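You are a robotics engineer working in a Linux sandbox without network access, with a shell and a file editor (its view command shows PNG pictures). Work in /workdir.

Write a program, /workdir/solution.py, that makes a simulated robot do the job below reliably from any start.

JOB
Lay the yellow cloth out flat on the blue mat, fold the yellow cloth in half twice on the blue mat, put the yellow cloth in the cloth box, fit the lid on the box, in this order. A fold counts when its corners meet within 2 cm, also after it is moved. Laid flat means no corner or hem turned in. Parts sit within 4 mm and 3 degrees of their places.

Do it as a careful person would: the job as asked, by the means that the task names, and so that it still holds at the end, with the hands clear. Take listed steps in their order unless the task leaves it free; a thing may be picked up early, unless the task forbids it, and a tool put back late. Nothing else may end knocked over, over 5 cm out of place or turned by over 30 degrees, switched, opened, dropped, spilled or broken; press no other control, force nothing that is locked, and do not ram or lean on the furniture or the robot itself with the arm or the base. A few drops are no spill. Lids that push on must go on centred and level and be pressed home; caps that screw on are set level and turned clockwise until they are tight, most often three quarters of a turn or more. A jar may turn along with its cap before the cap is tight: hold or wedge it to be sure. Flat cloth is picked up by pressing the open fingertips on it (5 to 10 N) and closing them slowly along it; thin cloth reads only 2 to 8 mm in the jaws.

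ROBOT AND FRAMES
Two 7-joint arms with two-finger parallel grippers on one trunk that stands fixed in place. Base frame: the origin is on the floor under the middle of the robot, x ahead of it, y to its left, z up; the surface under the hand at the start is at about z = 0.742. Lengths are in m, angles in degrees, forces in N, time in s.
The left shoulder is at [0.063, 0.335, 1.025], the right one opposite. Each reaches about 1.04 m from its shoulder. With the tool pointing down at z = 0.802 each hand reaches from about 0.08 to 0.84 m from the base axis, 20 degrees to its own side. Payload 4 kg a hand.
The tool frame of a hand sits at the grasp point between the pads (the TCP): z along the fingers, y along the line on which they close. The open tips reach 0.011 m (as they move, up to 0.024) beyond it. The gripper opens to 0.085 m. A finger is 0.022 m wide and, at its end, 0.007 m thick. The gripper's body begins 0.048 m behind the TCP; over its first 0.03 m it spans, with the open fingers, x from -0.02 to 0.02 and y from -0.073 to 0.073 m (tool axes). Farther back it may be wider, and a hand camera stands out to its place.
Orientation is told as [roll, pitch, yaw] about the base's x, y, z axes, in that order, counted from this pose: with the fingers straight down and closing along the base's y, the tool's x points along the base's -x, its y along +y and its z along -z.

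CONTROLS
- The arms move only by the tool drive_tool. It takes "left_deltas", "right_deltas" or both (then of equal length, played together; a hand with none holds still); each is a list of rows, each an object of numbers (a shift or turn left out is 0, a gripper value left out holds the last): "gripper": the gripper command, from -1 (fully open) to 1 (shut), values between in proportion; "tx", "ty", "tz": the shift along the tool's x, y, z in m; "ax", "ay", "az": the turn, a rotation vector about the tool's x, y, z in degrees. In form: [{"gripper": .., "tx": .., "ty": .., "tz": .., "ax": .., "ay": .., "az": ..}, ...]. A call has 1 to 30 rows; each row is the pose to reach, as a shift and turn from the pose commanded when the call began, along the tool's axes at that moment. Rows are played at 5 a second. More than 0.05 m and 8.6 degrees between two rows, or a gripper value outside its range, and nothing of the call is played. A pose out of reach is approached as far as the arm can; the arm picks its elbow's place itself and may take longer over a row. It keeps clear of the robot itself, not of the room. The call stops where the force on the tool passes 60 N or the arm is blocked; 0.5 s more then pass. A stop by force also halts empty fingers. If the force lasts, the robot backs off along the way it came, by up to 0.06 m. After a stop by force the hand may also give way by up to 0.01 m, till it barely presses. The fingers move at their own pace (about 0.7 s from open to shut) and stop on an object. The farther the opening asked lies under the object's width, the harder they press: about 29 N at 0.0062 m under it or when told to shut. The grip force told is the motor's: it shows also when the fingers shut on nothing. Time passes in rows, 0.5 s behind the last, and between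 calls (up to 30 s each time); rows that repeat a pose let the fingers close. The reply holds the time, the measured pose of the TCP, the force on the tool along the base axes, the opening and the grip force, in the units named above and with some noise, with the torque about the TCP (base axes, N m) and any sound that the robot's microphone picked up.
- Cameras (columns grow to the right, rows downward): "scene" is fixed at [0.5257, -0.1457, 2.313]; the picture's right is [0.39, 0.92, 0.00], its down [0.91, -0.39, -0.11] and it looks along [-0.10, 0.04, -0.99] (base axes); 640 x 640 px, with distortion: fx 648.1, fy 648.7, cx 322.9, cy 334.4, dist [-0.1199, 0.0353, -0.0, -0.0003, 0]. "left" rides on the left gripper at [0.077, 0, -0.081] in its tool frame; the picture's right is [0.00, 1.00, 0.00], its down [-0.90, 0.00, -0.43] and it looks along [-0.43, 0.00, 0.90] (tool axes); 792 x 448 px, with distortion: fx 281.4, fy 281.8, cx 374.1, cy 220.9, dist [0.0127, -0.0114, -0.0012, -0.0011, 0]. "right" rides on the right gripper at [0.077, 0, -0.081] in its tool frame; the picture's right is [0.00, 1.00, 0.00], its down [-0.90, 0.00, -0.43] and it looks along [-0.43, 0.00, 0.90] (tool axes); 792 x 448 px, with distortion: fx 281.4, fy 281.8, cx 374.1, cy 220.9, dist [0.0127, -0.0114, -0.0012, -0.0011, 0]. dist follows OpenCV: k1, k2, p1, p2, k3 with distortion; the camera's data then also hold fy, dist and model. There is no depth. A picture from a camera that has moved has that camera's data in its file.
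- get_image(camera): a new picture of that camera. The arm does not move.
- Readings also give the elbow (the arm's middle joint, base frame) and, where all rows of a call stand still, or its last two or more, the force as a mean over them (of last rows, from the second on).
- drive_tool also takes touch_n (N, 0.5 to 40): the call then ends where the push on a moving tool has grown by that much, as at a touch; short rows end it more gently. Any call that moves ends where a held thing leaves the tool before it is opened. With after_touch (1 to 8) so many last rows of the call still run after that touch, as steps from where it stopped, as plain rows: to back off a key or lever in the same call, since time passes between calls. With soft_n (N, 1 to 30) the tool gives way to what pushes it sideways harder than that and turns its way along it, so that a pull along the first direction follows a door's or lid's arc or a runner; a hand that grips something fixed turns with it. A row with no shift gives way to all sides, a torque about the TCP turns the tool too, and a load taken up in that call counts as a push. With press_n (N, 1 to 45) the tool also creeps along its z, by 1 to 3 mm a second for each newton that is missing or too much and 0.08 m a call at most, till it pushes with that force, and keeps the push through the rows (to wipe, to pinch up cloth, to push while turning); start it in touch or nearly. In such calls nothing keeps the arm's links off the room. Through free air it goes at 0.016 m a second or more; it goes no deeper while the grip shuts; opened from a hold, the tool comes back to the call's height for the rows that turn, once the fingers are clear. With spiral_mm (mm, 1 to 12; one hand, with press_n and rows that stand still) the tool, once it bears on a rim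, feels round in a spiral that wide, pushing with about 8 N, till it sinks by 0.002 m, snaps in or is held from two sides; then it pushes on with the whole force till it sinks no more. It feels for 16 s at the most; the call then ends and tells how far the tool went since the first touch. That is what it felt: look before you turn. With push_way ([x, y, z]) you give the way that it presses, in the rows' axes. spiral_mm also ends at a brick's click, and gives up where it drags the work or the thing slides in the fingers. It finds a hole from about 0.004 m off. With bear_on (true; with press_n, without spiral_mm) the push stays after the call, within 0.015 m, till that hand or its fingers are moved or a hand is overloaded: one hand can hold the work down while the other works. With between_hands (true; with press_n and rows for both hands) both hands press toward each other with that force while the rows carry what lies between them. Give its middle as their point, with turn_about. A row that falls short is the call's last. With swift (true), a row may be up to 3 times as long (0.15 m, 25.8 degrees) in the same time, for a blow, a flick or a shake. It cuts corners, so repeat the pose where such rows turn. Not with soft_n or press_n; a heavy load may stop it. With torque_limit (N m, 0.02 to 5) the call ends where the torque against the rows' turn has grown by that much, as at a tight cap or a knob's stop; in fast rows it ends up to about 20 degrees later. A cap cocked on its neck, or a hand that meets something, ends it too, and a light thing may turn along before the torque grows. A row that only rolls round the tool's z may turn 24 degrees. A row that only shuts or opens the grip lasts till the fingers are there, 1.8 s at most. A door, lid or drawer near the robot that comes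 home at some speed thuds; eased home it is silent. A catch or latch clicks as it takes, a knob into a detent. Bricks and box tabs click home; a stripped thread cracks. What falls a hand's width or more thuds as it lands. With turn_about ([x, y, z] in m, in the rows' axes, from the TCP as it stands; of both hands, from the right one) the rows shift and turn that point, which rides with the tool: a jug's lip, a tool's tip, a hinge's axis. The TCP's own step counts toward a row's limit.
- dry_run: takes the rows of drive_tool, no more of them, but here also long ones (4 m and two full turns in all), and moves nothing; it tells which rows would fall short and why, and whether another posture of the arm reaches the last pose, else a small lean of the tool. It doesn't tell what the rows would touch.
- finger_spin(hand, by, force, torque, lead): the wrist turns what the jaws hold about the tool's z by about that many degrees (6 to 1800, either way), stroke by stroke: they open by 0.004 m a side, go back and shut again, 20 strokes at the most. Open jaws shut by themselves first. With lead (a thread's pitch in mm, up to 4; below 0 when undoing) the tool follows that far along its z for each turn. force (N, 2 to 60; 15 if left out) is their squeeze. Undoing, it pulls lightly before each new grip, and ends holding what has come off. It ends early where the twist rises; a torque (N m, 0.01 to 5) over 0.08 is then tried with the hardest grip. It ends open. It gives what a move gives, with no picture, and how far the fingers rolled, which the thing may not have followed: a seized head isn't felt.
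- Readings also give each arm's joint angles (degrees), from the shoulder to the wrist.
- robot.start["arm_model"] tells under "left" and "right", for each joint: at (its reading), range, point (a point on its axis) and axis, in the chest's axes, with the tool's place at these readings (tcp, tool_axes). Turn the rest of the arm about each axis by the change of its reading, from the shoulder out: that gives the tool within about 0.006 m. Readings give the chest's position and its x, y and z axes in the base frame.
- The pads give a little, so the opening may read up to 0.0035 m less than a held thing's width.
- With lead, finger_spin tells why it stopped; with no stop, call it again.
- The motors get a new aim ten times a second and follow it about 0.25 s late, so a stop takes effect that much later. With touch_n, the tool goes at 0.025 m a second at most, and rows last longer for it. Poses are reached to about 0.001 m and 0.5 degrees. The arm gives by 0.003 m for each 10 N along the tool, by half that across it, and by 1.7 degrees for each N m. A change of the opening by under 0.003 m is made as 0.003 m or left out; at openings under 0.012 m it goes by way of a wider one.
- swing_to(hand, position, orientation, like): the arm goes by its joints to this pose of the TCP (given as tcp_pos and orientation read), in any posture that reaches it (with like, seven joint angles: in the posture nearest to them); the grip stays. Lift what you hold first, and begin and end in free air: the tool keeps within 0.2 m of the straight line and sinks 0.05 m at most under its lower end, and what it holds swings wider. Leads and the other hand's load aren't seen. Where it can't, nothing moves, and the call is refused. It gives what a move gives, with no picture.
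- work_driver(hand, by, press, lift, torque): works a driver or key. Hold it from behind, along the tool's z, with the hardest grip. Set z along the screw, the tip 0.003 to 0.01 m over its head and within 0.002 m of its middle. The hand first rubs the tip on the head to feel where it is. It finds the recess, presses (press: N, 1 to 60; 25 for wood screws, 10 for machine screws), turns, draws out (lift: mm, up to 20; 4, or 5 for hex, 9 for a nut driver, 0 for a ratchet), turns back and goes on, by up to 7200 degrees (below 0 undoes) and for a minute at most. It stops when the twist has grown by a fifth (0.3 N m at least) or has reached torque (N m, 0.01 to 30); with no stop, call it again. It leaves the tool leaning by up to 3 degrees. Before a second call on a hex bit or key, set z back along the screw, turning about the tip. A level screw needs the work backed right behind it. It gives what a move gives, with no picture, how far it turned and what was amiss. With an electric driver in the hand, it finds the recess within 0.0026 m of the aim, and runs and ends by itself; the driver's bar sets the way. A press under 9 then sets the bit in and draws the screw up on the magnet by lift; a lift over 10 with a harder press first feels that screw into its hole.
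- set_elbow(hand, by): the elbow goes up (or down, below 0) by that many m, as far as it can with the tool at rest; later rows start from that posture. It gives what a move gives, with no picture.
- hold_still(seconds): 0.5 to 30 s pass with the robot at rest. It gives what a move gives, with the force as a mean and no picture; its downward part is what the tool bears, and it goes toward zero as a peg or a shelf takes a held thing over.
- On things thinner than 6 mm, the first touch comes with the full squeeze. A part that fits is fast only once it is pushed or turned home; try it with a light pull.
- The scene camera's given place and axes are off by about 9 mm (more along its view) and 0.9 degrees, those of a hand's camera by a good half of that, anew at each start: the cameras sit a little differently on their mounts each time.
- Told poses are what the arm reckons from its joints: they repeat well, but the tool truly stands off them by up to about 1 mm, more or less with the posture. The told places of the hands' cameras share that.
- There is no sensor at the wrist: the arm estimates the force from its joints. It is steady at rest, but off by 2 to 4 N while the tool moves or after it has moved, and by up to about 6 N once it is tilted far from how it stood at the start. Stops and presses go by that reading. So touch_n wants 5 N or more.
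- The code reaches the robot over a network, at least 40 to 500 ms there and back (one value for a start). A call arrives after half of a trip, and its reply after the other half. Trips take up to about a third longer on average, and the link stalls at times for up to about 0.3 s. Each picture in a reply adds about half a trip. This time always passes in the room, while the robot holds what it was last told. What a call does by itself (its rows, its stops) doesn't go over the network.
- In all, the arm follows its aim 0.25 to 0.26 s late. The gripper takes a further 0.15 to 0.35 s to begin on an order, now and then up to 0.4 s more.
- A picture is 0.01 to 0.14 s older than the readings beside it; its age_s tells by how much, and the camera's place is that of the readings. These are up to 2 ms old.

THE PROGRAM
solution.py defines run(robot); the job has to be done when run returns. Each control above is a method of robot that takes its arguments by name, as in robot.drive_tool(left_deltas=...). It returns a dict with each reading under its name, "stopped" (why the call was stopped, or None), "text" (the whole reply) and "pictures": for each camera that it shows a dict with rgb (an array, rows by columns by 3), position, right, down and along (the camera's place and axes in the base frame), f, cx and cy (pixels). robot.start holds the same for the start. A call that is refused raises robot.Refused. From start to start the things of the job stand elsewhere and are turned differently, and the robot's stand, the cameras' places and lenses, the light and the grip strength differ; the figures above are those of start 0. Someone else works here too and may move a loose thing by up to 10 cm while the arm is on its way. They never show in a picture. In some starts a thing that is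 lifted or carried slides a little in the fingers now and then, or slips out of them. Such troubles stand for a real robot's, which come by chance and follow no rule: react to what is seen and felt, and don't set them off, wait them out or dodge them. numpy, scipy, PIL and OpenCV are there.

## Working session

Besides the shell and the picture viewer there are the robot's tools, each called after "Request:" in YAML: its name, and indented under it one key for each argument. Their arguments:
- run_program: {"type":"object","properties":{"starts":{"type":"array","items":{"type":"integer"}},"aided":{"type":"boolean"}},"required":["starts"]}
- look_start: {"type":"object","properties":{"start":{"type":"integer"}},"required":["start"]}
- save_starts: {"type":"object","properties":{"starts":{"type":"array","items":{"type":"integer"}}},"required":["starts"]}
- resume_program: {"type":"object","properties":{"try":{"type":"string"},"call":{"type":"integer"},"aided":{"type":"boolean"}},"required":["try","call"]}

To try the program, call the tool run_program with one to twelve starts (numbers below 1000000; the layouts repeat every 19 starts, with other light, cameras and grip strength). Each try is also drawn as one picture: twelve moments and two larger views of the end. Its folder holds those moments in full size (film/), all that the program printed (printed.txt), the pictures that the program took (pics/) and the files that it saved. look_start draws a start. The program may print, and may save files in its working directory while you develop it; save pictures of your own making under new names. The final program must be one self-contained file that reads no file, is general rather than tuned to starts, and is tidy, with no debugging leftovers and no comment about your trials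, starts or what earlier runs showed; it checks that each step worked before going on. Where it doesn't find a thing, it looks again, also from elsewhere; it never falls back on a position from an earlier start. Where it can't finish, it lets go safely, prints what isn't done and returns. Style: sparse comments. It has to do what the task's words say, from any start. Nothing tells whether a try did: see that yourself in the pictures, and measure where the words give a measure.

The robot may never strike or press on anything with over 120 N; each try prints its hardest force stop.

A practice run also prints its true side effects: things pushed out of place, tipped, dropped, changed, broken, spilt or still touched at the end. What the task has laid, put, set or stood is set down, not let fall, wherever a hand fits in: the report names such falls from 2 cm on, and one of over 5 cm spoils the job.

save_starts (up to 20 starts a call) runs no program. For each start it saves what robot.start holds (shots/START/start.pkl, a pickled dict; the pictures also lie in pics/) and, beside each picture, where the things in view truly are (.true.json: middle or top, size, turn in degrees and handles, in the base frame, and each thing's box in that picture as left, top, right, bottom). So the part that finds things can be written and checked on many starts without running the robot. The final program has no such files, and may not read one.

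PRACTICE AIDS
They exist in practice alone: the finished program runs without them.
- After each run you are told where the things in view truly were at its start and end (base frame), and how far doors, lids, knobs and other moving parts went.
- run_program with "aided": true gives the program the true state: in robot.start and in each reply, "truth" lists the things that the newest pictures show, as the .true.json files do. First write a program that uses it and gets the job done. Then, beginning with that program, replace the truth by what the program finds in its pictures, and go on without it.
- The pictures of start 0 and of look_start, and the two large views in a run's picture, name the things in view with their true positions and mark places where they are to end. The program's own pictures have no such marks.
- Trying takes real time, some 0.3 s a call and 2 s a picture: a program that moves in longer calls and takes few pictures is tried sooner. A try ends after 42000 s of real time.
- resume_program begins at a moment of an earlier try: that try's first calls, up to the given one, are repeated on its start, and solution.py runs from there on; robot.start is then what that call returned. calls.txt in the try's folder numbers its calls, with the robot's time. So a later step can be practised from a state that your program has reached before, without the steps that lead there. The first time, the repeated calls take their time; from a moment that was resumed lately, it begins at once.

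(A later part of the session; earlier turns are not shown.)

View /tmp/a.png

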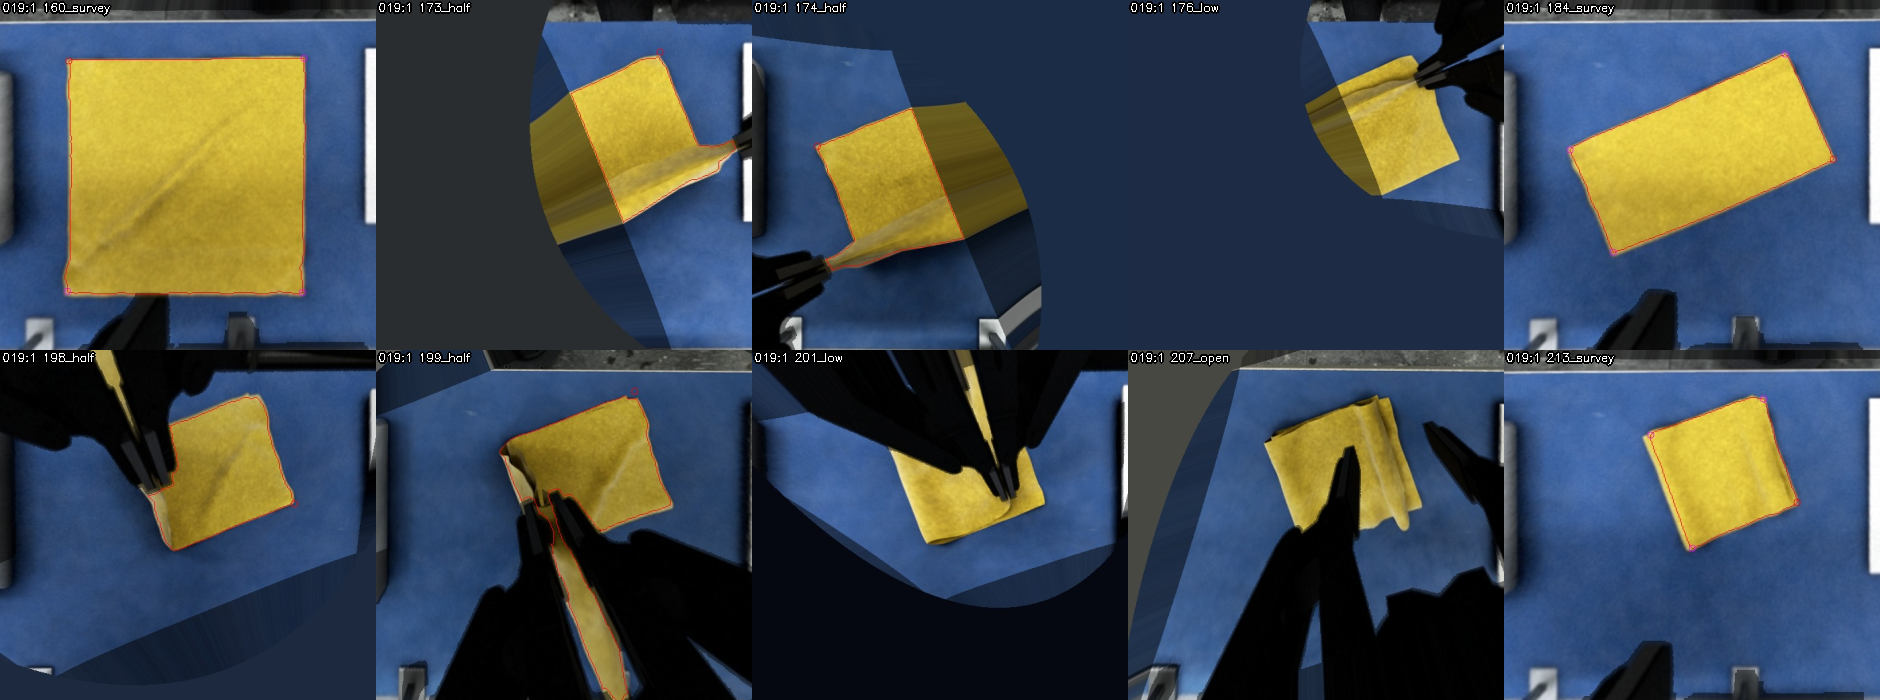

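```bash
cd /workdir && ls runs/019_start1/pics/*.png | tr '\n' ' '; python3 - <<'E'
import cv2,glob,numpy as np
f=sorted(glob.glob('runs/019_start1/pics/*right.png'))
ims=[cv2.imread(x) for x in f[-4:-1]]+[cv2.imread(sorted(glob.glob('runs/019_start1/pics/*left.png'))[-2])]
cv2.imwrite('/tmp/a.png',np.vstack([np.hstack(ims[:2]),np.hstack(ims[2:])]))
E
```

```text
runs/019_start1/pics/194_right.png runs/019_start1/pics/197_left.png runs/019_start1/pics/198_right.png runs/019_start1/pics/200_left.png runs/019_start1/pics/201_right.png runs/019_start1/pics/212_left.png runs/019_start1/pics/213_right.png runs/019_start1/pics/215_left.png runs/019_start1/pics/223_left.png runs/019_start1/pics/224_right.png runs/019_start1/pics/227_left.png runs/019_start1/pics/228_right.png runs/019_start1/pics/239_left.png runs/019_start1/pics/240_right.png runs/019_start1/pics/243_left.png runs/019_start1/pics/249_right.png runs/019_start1/pics/254_left.png runs/019_start1/pics/256_right.png 
```

View /tmp/a.png

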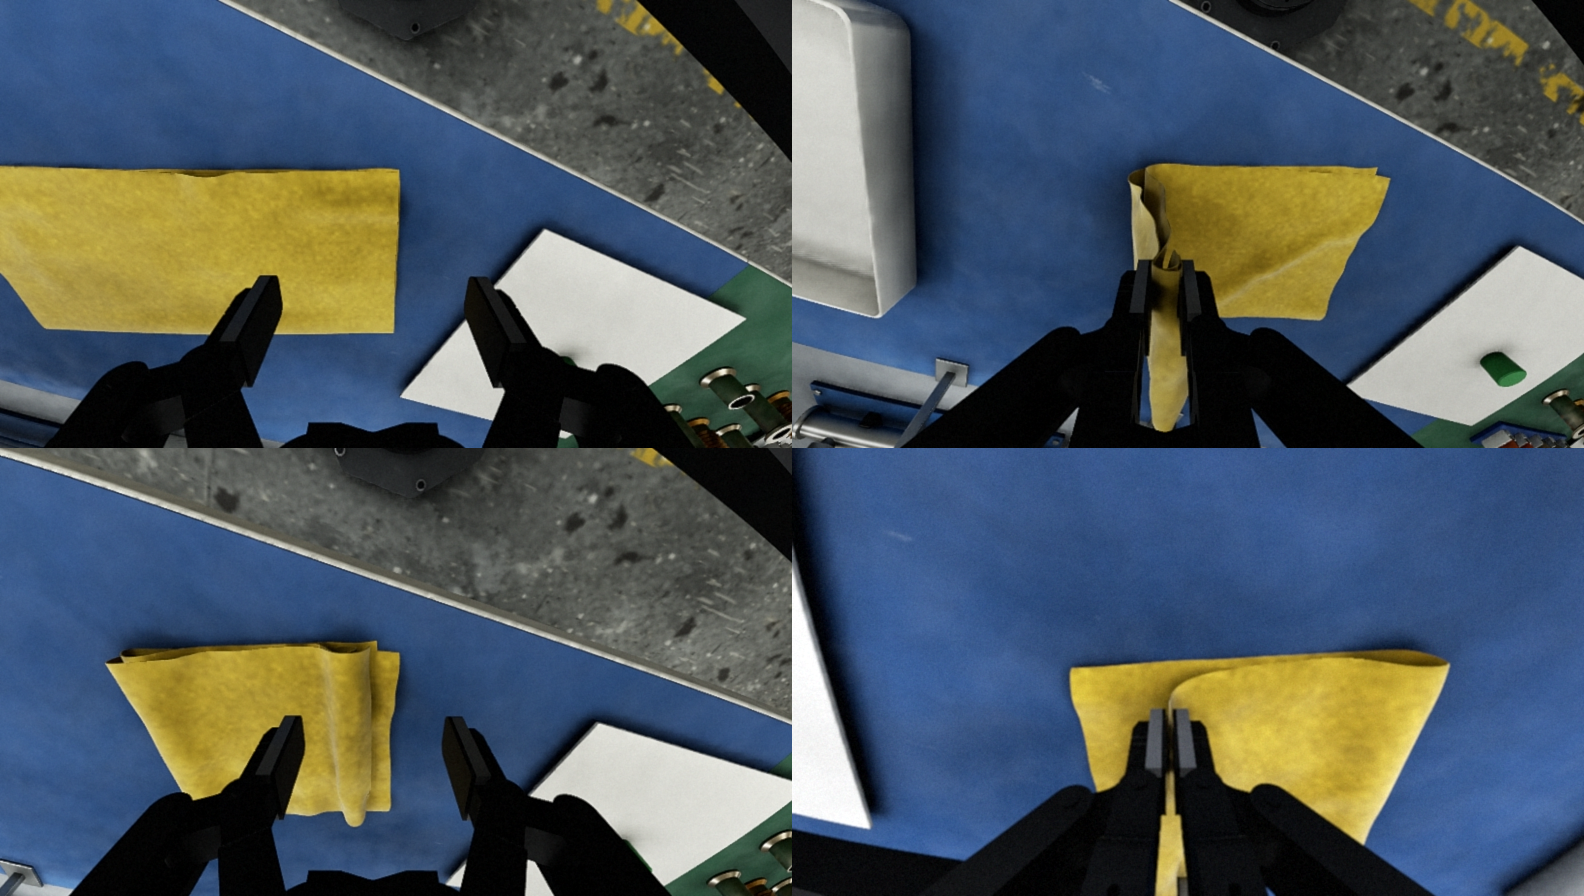

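```bash
cd /workdir && ls src dev && wc -l src/* && cat src/a_base.py
```

```text
dev:
arm.py
c_job_old.py
clear.py
e1.py
e2.py
e3.py
e4.py
e5.py
e6.py
geo.py
l2.sh
lg.sh
lib0.py
maps.py
mont.py
sm.sh
x1.py
x2.py
x3.py
x4.py
x5.py
x6.py
x7.py
x8.py

src:
a_base.py
b_shape.py
c_job.py
d_cloth.py
dbg.py
f_fold.py
  458 src/a_base.py
   80 src/b_shape.py
  187 src/c_job.py
  159 src/d_cloth.py
   73 src/dbg.py
   69 src/f_fold.py
 1026 total
"""Lay the cloth flat, fold it twice, put it in its box and fit the lid.

Places are in the mat's frame: origin at its middle, x away from the robot, y to the left,
z the height over the mat. A hand's place is that of its closed fingertips.
"""
import re

import cv2
import numpy as np
from scipy.optimize import least_squares
from scipy.spatial.transform import Rotation

HANDS = ("left", "right")
SIDE = {"left": 1, "right": -1}
OTHER = {"left": "right", "right": "left"}

TABLE_Z = 0.742
MAT = (0.487, 1.02)
CLOTH = 0.35
BOX, BOX_HEIGHT = 0.25, 0.045
LID, LID_HEIGHT = 0.254, 0.010
SIGN_X, SIGN_TOP = 0.195, 0.38

TIP = 0.025
WRIST = 0.335
UPPER_ARM, FOREARM = 0.421, 0.314
OPEN = 0.085
DOWN = np.diag([-1.0, 1.0, -1.0])


class Trouble(Exception):
    """A step did not work; it may be tried again."""


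def heading(degrees):
    return np.array([np.cos(np.radians(degrees)), np.sin(np.radians(degrees))])


def bearing(v):
    return np.degrees(np.arctan2(v[1], v[0]))


def norm(v):
    return np.linalg.norm(v, axis=-1)


def unit(v):
    return v / np.maximum(norm(v), 1e-9)[..., None]


def across(v):
    return np.stack([-v[..., 1], v[..., 0]], -1)


def wrap(angle, period):
    return (angle + period / 2) % period - period / 2


def turn_z(degrees):
    return Rotation.from_euler("z", degrees, degrees=True).as_matrix()


def at_height(xy, z):
    xy = np.asarray(xy, float)
    return np.concatenate([xy, np.broadcast_to(np.asarray(z, float)[..., None], xy.shape[:-1] + (1,))], -1)


class Frame:
    """The mat's frame within the base frame."""

    def __init__(self):
        self.origin, self.axes = np.array([0.0, 0.0, TABLE_Z]), np.eye(3)

    def shift(self, centre, yaw):
        self.origin, self.axes = self.to_base(at_height(centre, 0)), self.axes @ turn_z(yaw)

    def to_base(self, points):
        return self.origin + np.asarray(points) @ self.axes.T

    def from_base(self, points):
        return (np.asarray(points) - self.origin) @ self.axes


# ---------------------------------------------------------------- moving

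def spot(xy=None, z=None, yaw=None, grip=None, tilt=None):
    """A waypoint; what is left out stays. tilt: degrees that the wrist leans toward x and y."""
    nan = np.nan
    return np.array([*((nan, nan) if xy is None else xy[:2]), nan if z is None else z, nan if yaw is None else yaw,
                     *((nan, nan) if tilt is None else tilt), nan if grip is None else grip], float)


def finger_shortfall(width):
    """How much less far the tips reach at this opening than when shut."""
    return np.interp(width, [0, 0.02, 0.03, 0.04, 0.06, OPEN], [0, 0.0002, 0.0007, 0.0016, 0.005, 0.013])


class Arms:
    def __init__(self, robot, frame):
        self.robot, self.frame, self.reply = robot, frame, robot.start
        chest = np.array(robot.start["chest position"])
        self.shoulder = {h: chest + robot.start["arm_model"][h]["point"][1] for h in HANDS}
        self.aim, self.at = {}, {}
        self.adopt()

    def measured(self, hand):
        turn = Rotation.from_euler("xyz", self.reply[hand + "_orientation"], degrees=True).as_matrix()
        return np.array(self.reply[hand + "_tcp_pos"], float), turn @ DOWN

    def tip(self, hand):
        position, axes = self.measured(hand)
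        return self.frame.from_base(position + TIP * axes[:, 2])

    def width(self, hand):
        return self.reply[hand + "_grip_width"]

    def force(self, hand):
        return np.array(self.reply[hand + "_force"]) @ self.frame.axes

    def adopt(self, hands=HANDS):
        """Take the measured poses as the commanded ones."""
        for h in hands:
            self.aim[h] = self.measured(h)
            turn = self.frame.axes.T @ self.aim[h][1] @ DOWN
            lean = np.degrees(np.arccos(np.clip(turn[2, 2], -1, 1))) * unit(turn[:2, 2])
            yaw = bearing((self.leaning(lean).T @ turn)[:, 0])
            near, grip = (self.at[h][3], self.at[h][6]) if h in self.at else (0.0, self.width(h))
            self.at[h] = spot(self.tip(h), self.tip(h)[2], near + wrap(yaw - near, 360), grip, lean)

    @staticmethod
    def leaning(tilt):
        return Rotation.from_rotvec([-tilt[1], tilt[0], 0], degrees=True).as_matrix()

    def reaches(self, hand, tip, axes):
        """Whether the arm takes this pose, clear of the sign behind the mat."""
        foot, up = self.frame.from_base(tip), -axes[:, 2] @ self.frame.axes
        if foot[2] < SIGN_TOP and foot[0] + up[0] * max(0.08, 0.3 - foot[2]) > SIGN_X - 0.063:
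            return False
        arm = tip - WRIST * axes[:, 2] - self.shoulder[hand]
        length = norm(arm)
        if length > 0.72:
            return False
        at_wrist = np.arccos(np.clip((length ** 2 + FOREARM ** 2 - UPPER_ARM ** 2) / (2 * length * FOREARM), -1, 1))
        return np.degrees(np.arccos(arm @ axes[:, 2] / length) - at_wrist) < 102

    def solve(self, hand, s):
        """The TCP's pose for a waypoint, leaning toward the shoulder as far as the reach needs."""
        tip = self.frame.to_base(s[:3])
        home = unit(self.frame.from_base(self.shoulder[hand])[:2] - s[:2])

        def axes(lean):
            return self.frame.axes @ self.leaning(s[4:6] + lean * home) @ turn_z(s[3]) @ DOWN

        low, high = 0.0, 0.0 if self.reaches(hand, tip, axes(0)) else 70.0
        while high - low > 0.1:
            middle = (low + high) / 2
            low, high = (low, middle) if self.reaches(hand, tip, axes(middle)) else (middle, high)
        return tip - TIP * axes(high)[:, 2], axes(high)

    def level_tilt(self, hand, xy, yaw):
        """The least lean that reaches xy and keeps both fingertips on the mat, or None."""
        tip = self.frame.to_base(at_height(xy, 0))
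        for lean in sorted(range(-16, 17, 2), key=abs):
            tilt = lean * heading(yaw)
            if self.reaches(hand, tip, self.frame.axes @ self.leaning(tilt * 0.9) @ turn_z(yaw) @ DOWN):
                return tilt
        return None

    def clearance(self, spots):
        """Roughly, the room left between the two hands and forearms."""
        hands, wrists, forearms = [], [], []
        for h in HANDS:
            position, axes = self.solve(h, spots[h])
            hands.append(position + np.linspace([-0.02, 0, -0.08], [0.06, 0, -0.08], 4) @ axes.T)
            wrists.append(position[None] - (WRIST - TIP) * axes[:, 2])
            forearms.append(np.linspace(wrists[-1][0], self.shoulder[h], 30)[:18])
        return min(norm(a[:, None, :2] - b[:, :2]).min() for a, b in (hands, (wrists[0], forearms[1]), (wrists[1], forearms[0]))) - 0.095

    def move(self, paths, step=0.045, **options):
        """Lead hands through their waypoints together. Returns whether a touch ended the move."""
        paths = {h: [p] if isinstance(p, np.ndarray) else list(p) for h, p in paths.items()}
        track = {h: [self.at[h]] for h in paths}
        for k in range(max(len(p) for p in paths.values())):
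            ends = {h: p[min(k, len(p) - 1)] for h, p in paths.items()}
            ends = {h: np.where(np.isnan(e), track[h][-1], e) for h, e in ends.items()}
            count = max(self.row_count(h, track[h][-1], ends[h], step) for h in paths)
            for h in paths:
                track[h] += list(np.linspace(track[h][-1], ends[h], count + 1)[1:])
        total = len(next(iter(track.values())))
        for first in range(1, total, 30):
            stopped = self.play({h: t[first:first + 30] for h, t in track.items()}, options)
            if stopped and "touch_n" in options and "as was asked" in stopped:
                return True
            if stopped and "left the tool" in stopped and any(h in stopped and self.at[h][6] > 0.04 for h in paths):
                return self.move({h: t[first + int(re.search(r"row (\d+)", stopped)[1]) - 1:] for h, t in track.items()}, step, **options)
            if stopped:
                raise Trouble(stopped)
        return False

    def row_count(self, hand, a, b, step):
        count = max(1, int(np.ceil(max(norm(b[:3] - a[:3]) / step, norm(b[3:6] - a[3:6]) / 7.5) - 1e-6)))
        while count < 200:
            poses = [self.solve(hand, s) for s in np.linspace(a, b, count + 1)]
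            if all(norm(q[0] - p[0]) < 0.047 and np.trace(p[1].T @ q[1]) > 1 + 2 * np.cos(np.radians(7.8))
                   for p, q in zip(poses, poses[1:])):
                break
            count += 1 + count // 8
        return count

    def play(self, track, options):
        """Drive the rows of one call. Returns why it stopped, or None."""
        rows, ends = {}, {}
        for h, spots in track.items():
            position, axes = self.aim[h]
            rows[h + "_deltas"] = []
            for s in spots:
                ends[h] = self.solve(h, s)
                delta = [*(axes.T @ (ends[h][0] - position)),
                         *Rotation.from_matrix(axes.T @ ends[h][1]).as_rotvec(degrees=True),
                         np.clip(1 - 2 * s[6] / OPEN, -1, 1)]
                rows[h + "_deltas"].append(dict(zip(("tx", "ty", "tz", "ax", "ay", "az", "gripper"), map(float, delta))))
        self.reply = self.robot.drive_tool(**rows, **options)
        stopped = self.reply["stopped"]
        for h, spots in track.items():
            self.aim[h], self.at[h] = ends[h], spots[-1].copy()
        dbg_move(self, track, options)  #DBG
        short = [h for h in track if norm(self.measured(h)[0] - ends[h][0]) > 0.015]
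        if stopped or short:
            self.adopt(track)
            return stopped or f"the {short[0]} hand fell short"
        for h in track:
            if self.at[h][2] > 0.04 and norm(self.force(h)) < 5 and norm(self.measured(h)[0] - ends[h][0]) > 0.0015:
                self.aim[h] = (self.measured(h)[0], ends[h][1])
        return None

    def wait(self, seconds):
        self.reply = self.robot.hold_still(seconds=seconds)

    def swing_home(self, hand):
        """Bring the arm into a posture with its elbow out and room to turn the wrist."""
        side = SIDE[hand]
        position = self.shoulder[hand] + [0.32, -0.02 * side, 0.04]
        self.reply = self.robot.swing_to(hand=hand, position=[float(v) for v in position],
                                         orientation=[0, 0, 30 * side], like=[-38, 14, -50, 98, 11, 73, 130])
        self.at[hand][3] = 30 * side
        self.adopt([hand])


# ---------------------------------------------------------------- seeing

def yellowness(rgb):
    return (np.minimum(rgb[..., 0], rgb[..., 1]) - rgb[..., 2]) / (rgb.sum(-1) + 45)


def blueness(rgb):
    return np.minimum(rgb[..., 2] - rgb[..., 0], 2.5 * (rgb[..., 2] - rgb[..., 1])) / (rgb.sum(-1) + 45)


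def greenness(rgb):
    return (rgb[..., 1] - np.maximum(rgb[..., 0], rgb[..., 2])) / (rgb.sum(-1) + 45)


def paleness(rgb):
    return rgb.min(-1) / (rgb.max(-1) + 40)


class View:
    """A picture with its camera. mount: the camera's error (shift, turn), in its own axes."""

    def __init__(self, picture, frame, mount, hand=None):
        self.rgb = np.asarray(picture["rgb"], np.float32)
        self.frame, self.mount, self.hand = frame, mount, hand
        self.told = np.array(picture["position"]), np.array([picture[k] for k in ("right", "down", "along")])
        self.focal = np.array([picture["f"], picture.get("fy", picture["f"])])
        self.centre = np.array([picture["cx"], picture["cy"]])
        self.dist = np.array(picture.get("dist", np.zeros(5)), float)
        self.clear = np.ones(self.rgb.shape[:2], np.float32)
        if hand:
            self.mask_fingers()

    def mask_fingers(self):
        rgb = cv2.blur(self.rgb, (3, 3))
        dark = (rgb.max(-1) < 125) & (blueness(rgb) < 0.1) & (yellowness(rgb) < 0.12) & (greenness(rgb) < 0.1)
        dark[:int(self.centre[1] + 0.1 * self.focal[1])] = False
        self.clear[cv2.dilate(cv2.morphologyEx(dark.astype(np.uint8), cv2.MORPH_OPEN, np.ones((7, 7))), np.ones((7, 7))) > 0] = 0

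    def pose(self):
        position, axes = self.told
        return (self.frame.from_base(position + self.mount[:3] @ axes),
                Rotation.from_rotvec(self.mount[3:]).as_matrix() @ axes @ self.frame.axes)

    def project(self, points):
        position, axes = self.pose()
        c = (np.asarray(points) - position) @ axes.T
        depth = np.maximum(c[..., 2], 1e-3)
        x, y = c[..., 0] / depth, c[..., 1] / depth
        k1, k2, p1, p2, k3 = self.dist
        r2 = x * x + y * y
        gain = 1 + r2 * (k1 + r2 * (k2 + r2 * k3))
        pixels = np.stack([x * gain + 2 * p1 * x * y + p2 * (r2 + 2 * x * x),
                           y * gain + p1 * (r2 + 2 * y * y) + 2 * p2 * x * y], -1) * self.focal + self.centre
        return np.where((r2 < 2.8)[..., None], pixels, -99.0)

    def sample(self, points):
        """Colours at a 2D array of places, and whether each is in plain sight."""
        pixels = self.project(points).astype(np.float32)
        return (cv2.remap(self.rgb, pixels, None, cv2.INTER_LINEAR, borderMode=cv2.BORDER_REPLICATE),
                cv2.remap(self.clear, pixels, None, cv2.INTER_LINEAR) > 0.99)

    def sight(self, points):
        """Lines of sight to places, in the camera's axes."""
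        position, axes = self.pose()
        return (points - position) @ axes.T

    def land(self, sights, z):
        position, axes = self.pose()
        rays = sights @ axes
        return position[:2] + rays[..., :2] * ((z - position[2]) / rays[..., 2])[..., None]


class Grid:
    """Square cells on a level plane; rows run along x, columns along y."""

    def __init__(self, low, high, cell):
        self.low, self.cell = np.array(low, float), cell
        self.xy = np.stack(np.meshgrid(*[np.arange(a, b, cell) for a, b in zip(low, high)], indexing="ij"), -1)

    def place(self, row_column):
        return self.low + np.asarray(row_column) * self.cell

    def share(self, views, test, z=0.0):
        """For each cell, the share of the views that see it in which it passes the test; NaN if unseen."""
        hits, seen = 0.0, 0.0
        for view in views:
            rgb, clear = view.sample(at_height(self.xy, z))
            hits, seen = hits + (test(rgb) & clear), seen + clear
        return np.where(seen > 0, hits / np.maximum(seen, 1), np.nan)


class Slab:
    """A level rectangle with upright sides from foot to top."""

    def __init__(self, centre, yaw, size, foot, top):
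        self.centre, self.yaw, self.size = np.array(centre, float), float(yaw), np.ones(2) * size
        self.foot, self.top = foot, top

    def sides(self):
        for k in range(4):
            yield heading(self.yaw + 90 * k), self.size[k % 2] / 2, self.size[1 - k % 2] / 2

    def corners(self):
        return np.array([self.centre + out * reach + across(out) * half for out, reach, half in self.sides()])


def best_rectangle(grid, share, size, yaws, allowed=True):
    """Centre, yaw and score of the rectangle that best covers the share and ends where it ends."""
    signed = np.nan_to_num(2 * share - 1).astype(np.float32)
    radius = int((np.hypot(*size) / 2 + 0.04) / grid.cell)
    offsets = np.stack(np.mgrid[-radius:radius + 1, -radius:radius + 1], -1) * grid.cell
    best = (None, 0.0, -1.0)
    for yaw in yaws:
        beyond = np.maximum(abs(offsets @ heading(yaw)) - size[0] / 2, abs(offsets @ heading(yaw + 90)) - size[1] / 2)
        inside, ring = (beyond < 0) & (beyond > -0.03), (beyond > 0) & (beyond < 0.03)
        kernel = (inside / inside.sum() - ring / ring.sum()) / 4 + (beyond < 0) / (beyond < 0).sum() / 2
        score = np.where(allowed, cv2.filter2D(signed, -1, kernel.astype(np.float32), borderType=cv2.BORDER_CONSTANT), -1)
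        peak = np.unravel_index(np.argmax(score), score.shape)
        if score[peak] > best[2]:
            best = (grid.place(peak), yaw, float(score[peak]))
    return best


def outline_marks(views, slab, tone, step, span):
    """Where each view shows the slab's outline: (view, side, height, lines of sight)."""
    marks = []
    offsets = np.linspace(-span - 0.004, span + 0.004, int((span + 0.004) / 0.00025) + 1)
    for view in views:
        eye = view.pose()[0]
        for k, (out, reach, half) in enumerate(slab.sides()):
            z = slab.foot if (eye[:2] - slab.centre) @ out > reach else slab.top
            line = slab.centre + out * reach + np.linspace(0.02 - half, half - 0.02, 24)[:, None] * across(out)
            rgb, clear = view.sample(at_height(line[:, None] + offsets[:, None] * out, z))
            level = tone(rgb)
            drop = level[:, :-16] - level[:, 16:]
            found = []
            for i, j in enumerate(drop.argmax(1)):
                if drop[i, j] > step and clear[i, j:j + 17].all():
                    slope = np.maximum(-np.diff(level[i, j:j + 17]), 0) ** 2
                    found.append(line[i] + out * (slope @ (offsets[j:j + 16] + 0.00025) / slope.sum()))
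            if len(found) >= 4:
                marks.append((view, k, z, view.sight(at_height(found, z))))
    return marks


def outline_gaps(marks, slab):
    sides = list(slab.sides())
    return np.concatenate([(view.land(sights, z) - slab.centre) @ sides[k][0] - sides[k][1] for view, k, z, sights in marks])


def fit_slabs(jobs, mounts=()):
    """Fit slabs to their outlines, and with them the given camera mounts.

    jobs: (slab, views, tone, step). Returns for each the share of its marks that lie on the outline."""
    slabs = [job[0] for job in jobs]
    sizes = [s.size.copy() for s in slabs]
    quality = [0.0] * len(jobs)
    for span in (0.02, 0.008, 0.004):
        marks = [outline_marks(views, slab, tone, step, span) for slab, views, tone, step in jobs]
        if any(len({m[1] for m in found}) < 3 for found in marks):
            return [0.0] * len(jobs)

        def residuals(v):
            priors = []
            for i, slab in enumerate(slabs):
                slab.centre, slab.yaw, slab.size = v[4 * i:4 * i + 2] / 1000, v[4 * i + 2], sizes[i] + v[4 * i + 3] / 1000
                priors.append(v[4 * i + 3])
            for i, mount in enumerate(mounts):
                mount[:] = v[4 * len(slabs) + 6 * i:][:6] / 1000
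                priors += list(mount / ([0.005] * 3 + [0.01] * 3))
            return np.concatenate([outline_gaps(m, s) / 0.001 for m, s in zip(marks, slabs)] + [priors])

        start = np.concatenate([[*s.centre * 1000, s.yaw, 0] for s in slabs] + [m * 1000 for m in mounts])
        residuals(least_squares(residuals, start, loss="soft_l1" if span > 0.01 else "cauchy", max_nfev=40).x)
        quality = [float(np.mean(abs(outline_gaps(m, s)) < 0.002)) * min(1.0, sum(len(x[3]) for x in m) / 50)
                   for m, s in zip(marks, slabs)]
    return quality


def whiteness(rgb):
    return rgb.min(-1) / 255


def is_pale(rgb):
    return paleness(rgb) > 0.55


def locate_mat(views):
    grid = Grid((0.0, -0.9), (1.15, 0.9), 0.008)
    centre, yaw, score = best_rectangle(grid, grid.share(views, lambda c: blueness(c) > 0.1), MAT, range(-20, 21))
    return Slab(centre, yaw, MAT, 0, 0) if score > 0.1 else None


def locate_lid(views):
    grid = Grid((-0.36, -0.66), (0.36, 0.7), 0.005)
    green = np.nan_to_num(grid.share(views, lambda c: greenness(c) > 0.1, 0.025)) > 0.45
    centre, yaw, score = best_rectangle(grid, grid.share(views, is_pale, LID_HEIGHT), (LID, LID), range(-45, 45, 3),
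                                        cv2.dilate(green.astype(np.uint8), np.ones((7, 7))) > 0)
    return Slab(centre, yaw, LID, LID_HEIGHT, LID_HEIGHT) if score > 0.5 else None


def locate_box(views, lid):
    grid = Grid((-0.36, -0.66), (0.36, 0.66), 0.005)
    allowed = (abs(grid.xy[..., 0]) < 0.2) & (abs(grid.xy[..., 1]) < 0.5) & (norm(grid.xy - lid.centre) > 0.18)
    share = grid.share(views, lambda c: is_pale(c) | (yellowness(c) > 0.12), BOX_HEIGHT * 0.7)
    pale = np.nan_to_num(grid.share(views, is_pale, BOX_HEIGHT * 0.7))
    allowed &= cv2.blur(pale, (48, 48)) > 0.3
    centre, yaw, score = best_rectangle(grid, share, (BOX, BOX), range(-45, 45, 3), allowed)
    return Slab(centre, yaw, BOX, 0.002, BOX_HEIGHT) if score > 0.45 else None
```

```bash
cd /workdir && cat src/b_shape.py src/c_job.py
```

```text
def is_yellow(rgb):
    return yellowness(rgb) > 0.08


class Corner:
    """A tip of the outline: its place, the way into the cloth, and how square it is."""

    def __init__(self, xy, inward, score):
        self.xy, self.inward, self.score = xy, inward, score


class Shape:
    """The cloth's outline on the mat."""

    def __init__(self, views, z=0.002):
        self.views = views
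        self.grid = Grid((-MAT[0] / 2 - 0.004, -0.56), (0.28, 0.52), 0.002)
        share = self.grid.share(views, is_yellow, z)
        mask = cv2.morphologyEx((np.nan_to_num(share) > 0.99).astype(np.uint8), cv2.MORPH_CLOSE, np.ones((3, 3)))
        contours = cv2.findContours(mask, cv2.RETR_EXTERNAL, cv2.CHAIN_APPROX_NONE)[0]
        contour = max(contours, key=cv2.contourArea, default=None)
        if contour is None or cv2.contourArea(contour) * self.grid.cell ** 2 < 0.002:
            raise Trouble("the cloth is not in sight")
        self.mask = cv2.drawContours(np.zeros_like(mask), [contour], 0, 1, -1).astype(np.float32)
        self.outline = self.grid.place(contour[:, 0, ::-1])
        self.cover = self.mask.sum() * self.grid.cell ** 2 / CLOTH ** 2
        self.centre = self.grid.xy[self.mask > 0].mean(0)
        self.loose = np.maximum(self.mask, np.nan_to_num(share, nan=1) > 0).astype(np.float32)

    def sample(self, layer, points):
        cells = ((points - self.grid.low) / self.grid.cell)[..., ::-1].astype(np.float32)
        return cv2.remap(layer, cells.reshape(len(cells), -1, 2), None, cv2.INTER_LINEAR).reshape(cells.shape[:-1])

    def corners(self, radius=0.06):
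        """The tips of the outline, the squarest first."""
        angles = np.arange(0, 360, 4)
        fan = heading(angles).T[:, None] * np.linspace(0.012, radius, 8)[:, None]
        cover, loose = (self.sample(m, self.outline[:, None, None] + fan).mean(-1) for m in (self.mask, self.loose))
        off = abs(wrap(angles[:, None] - angles, 360))
        wedge, flanks = off < 45, (off > 45) & (off < 90)
        score = cover @ (wedge / wedge.sum(0)) - loose @ ((off > 45) / flanks.sum(0))
        best = score.max(1)
        found = []
        for i in np.argsort(-best):
            if best[i] > 0.2 and all(norm(self.outline[i] - c.xy) > 0.05 for c in found):
                found.append(Corner(self.outline[i], unit(cover[i] @ heading(angles).T), float(best[i])))
        return found

    def hem_near(self, xy):
        """The point of the outline nearest to xy."""
        point = self.outline[np.argmin(norm(self.outline - xy))]
        around = heading(np.arange(0, 360, 10)).T
        return Corner(point, unit(self.sample(self.mask, point + 0.02 * around[None])[0] @ around), 0.0)

    def square_corner(self, corner):
        """Where the two hems beside a square corner meet; None if they are not about there."""
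        hems = np.array([heading(bearing(corner.inward) + turn) for turn in (-45, 45)])
        xy = corner.xy
        for span in (0.035, 0.012):
            local = (self.outline - xy) @ hems.T
            beside = [local[(abs(local[:, k]) < span) & (abs(local[:, 1 - k] - span - 0.02) < 0.02), k] for k in (0, 1)]
            if min(map(len, beside)) < 8:
                return None
            xy = xy + np.array([np.median(b) - self.grid.cell / 2 for b in beside]) @ hems
        return Corner(xy, corner.inward, corner.score)

    def rectangle(self):
        """The rectangle that the outline follows best, its yaw within 45 degrees of zero."""
        yaw = wrap(cv2.minAreaRect(np.float32(self.outline * 1000))[2], 90)
        axes = np.array([heading(yaw), heading(yaw + 90)])
        low, high = np.percentile(self.outline @ axes.T, [6, 94], axis=0)
        return Slab((low + high) / 2 @ axes, yaw, high - low + self.grid.cell, 0, 0)

    def misfit(self, slab):
        """How far the outline and the rim of the slab are apart at worst."""
        corners = slab.corners()
        gaps = norm(np.linspace(corners, np.roll(corners, 1, 0), 100).reshape(-1, 1, 2) - self.outline)
        return max(gaps.min(0).max(), gaps.min(1).max())


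# ---------------------------------------------------------------- the job

LID_PARK = np.array([-0.08, 0.43])
KNOB_HEIGHT, KNOB_GRIP = 0.038, 0.017
FROM_HEM = 0.016
CAMERAS_IN, CAMERAS_OUT = {1: (-135,), -1: (135,)}, (45,)


class Hold:
    """How a hand pinches at a corner.

    offset: bearing into the cloth less the hand's yaw. lean: the hand's tilt about its closing line.
    depth: how much cloth, from the hem on, goes into the pinch."""

    def __init__(self, yaw, lean, offset, cost=0.0):
        self.yaw, self.lean, self.offset, self.cost, self.depth = yaw, lean, offset, cost, 0.047

    def body(self, yaw):
        """The way in which the cloth leaves the fingers."""
        return heading(yaw + 90 * np.sign(wrap(self.offset, 360)))


class Job:
    def __init__(self, robot):
        self.robot, self.frame = robot, Frame()
        self.arms = Arms(robot, self.frame)
        self.mounts = {camera: np.zeros(6) for camera in ("scene",) + HANDS}
        self.lid = self.box = None
        self.holds = {}

    def look(self, camera):
        picture = self.robot.get_image(camera=camera)["pictures"][camera]
        return View(picture, self.frame, self.mounts[camera], camera if camera in HANDS else None)

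    def bearing_from_shoulder(self, hand, xy):
        return bearing(xy - self.frame.from_base(self.arms.shoulder[hand])[:2])

    def easy_yaw(self, hand, xy, spare=25):
        """A yaw near zero that the wrist takes over xy."""
        side = SIDE[hand]
        return side * max(0.0, side * self.bearing_from_shoulder(hand, xy) + spare)

    def move(self, step=0.045, **paths):
        self.arms.move(paths, step)

    def rise(self, hand, z=0.11):
        return spot(z=max(z, self.arms.at[hand][2]))

    def travel(self, goals, z=0.09):
        """Take hands through free air to new places, one after the other where they would come close."""
        arms = self.arms
        start = {h: np.where(np.arange(7) == 2, max(z, at[2]), at) for h, at in arms.at.items()}
        end = {h: np.where(np.isnan(goals[h]), start[h], goals[h]) if h in goals else start[h] for h in HANDS}
        plans = [[start, end]] + [[start, {**start, h: end[h]}, end] for h in HANDS]
        plan = max(plans, key=lambda stages: min(0.03, *(arms.clearance({h: a[h] + u * (b[h] - a[h]) for h in HANDS})
                                                         for a, b in zip(stages, stages[1:]) for u in np.linspace(0.1, 0.9, 9))))
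        self.move(**{h: [stage[h] for stage in plan] for h in goals})

    def viewpoint(self, hand, xy, z=0.3):
        return spot(xy, z, self.easy_yaw(hand, np.array(xy), 10), OPEN, (0, 0))

    def park(self, hand):
        self.travel({hand: self.viewpoint(hand, (-0.1, 0.43 * SIDE[hand]))})

    # ------------------------------------------------------------ getting ready

    def get_ready(self):
        arms = self.arms
        try:
            self.move(**{h: spot(arms.shoulder[h][:2] + [0.32, -0.02 * SIDE[h]], 0.31, grip=OPEN) for h in HANDS})
        except Trouble:
            pass
        for hand in HANDS:
            arms.swing_home(hand)
        views = [self.look(h) for h in HANDS]
        self.find_mat(views)
        self.find_box_and_lid()
        views += self.calibrate()
        self.refine_mat(views)

    def find_mat(self, views):
        mat = locate_mat(views) or locate_mat(views + [self.look("scene")])
        if mat is None:
            raise Trouble("the mat is not in sight")
        self.frame.shift(mat.centre, mat.yaw)
        self.refine_mat(views)

    def refine_mat(self, views):
        mat = Slab((0, 0), 0, MAT, 0, 0)
        if fit_slabs([(mat, views, blueness, 0.08)])[0] > 0.4:
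            self.frame.shift(mat.centre, mat.yaw)
            for slab in filter(None, (self.lid, self.box)):
                slab.centre, slab.yaw = (slab.centre - mat.centre) @ turn_z(mat.yaw)[:2, :2], slab.yaw - mat.yaw
        self.arms.adopt()
        dbg("mat", self.frame.origin, bearing(self.frame.axes[:, 0]), _T.get("blue mat"))  #DBG

    def find_box_and_lid(self):
        self.move(**{h: spot((-0.06, 0.3 * SIDE[h]), 0.33, self.easy_yaw(h, np.array([-0.06, 0.3 * SIDE[h]])), OPEN, (0, 0)) for h in HANDS})
        views = [self.look(h) for h in HANDS]
        self.lid = locate_lid(views)
        self.box = self.lid and locate_box(views, self.lid)
        if not self.box:
            raise Trouble("the box or its lid is not in sight")

    def calibrate(self):
        """Measure how the hand cameras sit, on the lid and on the box."""
        slabs = {"left": self.lid, "right": self.box}
        views = {h: [] for h in HANDS}
        for turn, z in ((175, 0.27), (100, 0.22), (25, 0.27)):
            self.move(**{h: spot(s.centre, z, self.easy_yaw(h, s.centre, turn)) for h, s in slabs.items()})
            for h in HANDS:
                views[h].append(self.look(h))
        for h, slab in slabs.items():
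            quality = fit_slabs([(slab, views[h], whiteness, 0.15)], [self.mounts[h]])
            dbg("calib", h, quality, self.mounts[h], slab.centre, slab.yaw, slab.size)  #DBG
        dbg_truth(self.frame, "box lid"); dbg_truth(self.frame, "cloth box"); dbg_state(self)  #DBG
        return views["left"] + views["right"]

    # ------------------------------------------------------------ the lid

    def stance(self, hand, xy, yaws):
        """Of these yaws, the first that reaches xy with the least lean, and that lean."""
        side, toward = SIDE[hand], self.bearing_from_shoulder(hand, xy)
        options = [(yaw, self.arms.level_tilt(hand, xy, yaw)) for yaw in yaws if 12 < side * (yaw - toward) < 290]
        options = [option for option in options if option[1] is not None]
        return min(options, key=lambda option: round(norm(option[1]) / 8), default=None)

    def knob_under(self, hand):
        """Where the knob is, seen from just above it; None if it is not about there."""
        grid = Grid(self.lid.centre - 0.07, self.lid.centre + 0.07, 0.001)
        view = self.look(hand)
        green = np.nan_to_num(grid.share([view], lambda c: greenness(c) > 0.1, KNOB_HEIGHT)).astype(np.float32)
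        disc = np.float32(norm(np.stack(np.mgrid[-16:17, -16:17], -1)) < 16)
        fits = cv2.filter2D(green, -1, disc / disc.sum(), borderType=cv2.BORDER_CONSTANT)
        if fits.max() < 0.8:
            return None
        places = grid.xy[fits > fits.max() - 0.03]
        return places[np.argmax(norm(places - view.pose()[0][:2]))]

    def take_lid(self, hand):
        arms, lid, side = self.arms, self.lid, SIDE[hand]
        toward = self.bearing_from_shoulder(hand, lid.centre)
        stance = self.stance(hand, lid.centre, [toward + side * 75, toward + side * 180])
        if stance is None:
            raise Trouble("the lid is out of reach")
        self.move(**{hand: [self.rise(hand), spot(lid.centre, 0.11, stance[0], OPEN, stance[1]), spot(z=KNOB_HEIGHT + 0.005)]})
        knob = self.knob_under(hand)
        dbg("knob", knob, lid.centre)  #DBG
        if knob is None or norm(knob - lid.centre) > 0.006:
            raise Trouble("the lid is no longer where it was seen")
        if arms.move({hand: spot(z=KNOB_GRIP)}, 0.005, touch_n=8):
            raise Trouble("the fingers met the knob")
        self.move(**{hand: spot(grip=0)})
        self.move(0.01, **{hand: spot(z=KNOB_GRIP + 0.012)})
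        if not 0.029 < arms.width(hand) < 0.035:
            raise Trouble("the knob is not in the fingers")

    def measure(self, slab, hand):
        """Look at the box or the lid from above."""
        self.move(**{hand: [self.rise(hand), self.viewpoint(hand, slab.centre, 0.27)]})
        view = self.look(hand)
        found = locate_lid([view]) if slab is self.lid else locate_box([view], self.lid)
        if found is None or fit_slabs([(found, [view], whiteness, 0.15)])[0] < 0.6:
            raise Trouble("the box or its lid is not in sight")
        slab.centre, slab.yaw = found.centre, found.yaw
        dbg("measure", slab.centre, slab.yaw)  #DBG

    def carry_lid(self, hand, xy, yaw):
        """Take the lid by its knob and set it down on the mat at xy."""
        arms = self.arms
        for _ in range(4):
            try:
                self.take_lid(hand)
                turn, at = wrap(yaw - self.lid.yaw, 90), arms.at[hand]
                self.move(0.025, **{hand: spot(xy, yaw=at[3] + turn, tilt=turn_z(turn)[:2, :2] @ at[4:6])})
                arms.move({hand: spot(z=KNOB_GRIP - 0.004)}, 0.004, touch_n=6)
                self.lid.centre = xy
            except Trouble as trouble:
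                dbg("TROUBLE", trouble)  #DBG
                pass
            self.move(**{hand: spot(grip=OPEN)})
            self.measure(self.lid, hand)
            if norm(self.lid.centre - xy) < 0.02 and abs(wrap(self.lid.yaw - yaw, 90)) < 8:
                return
        raise Trouble("the lid could not be moved")
```

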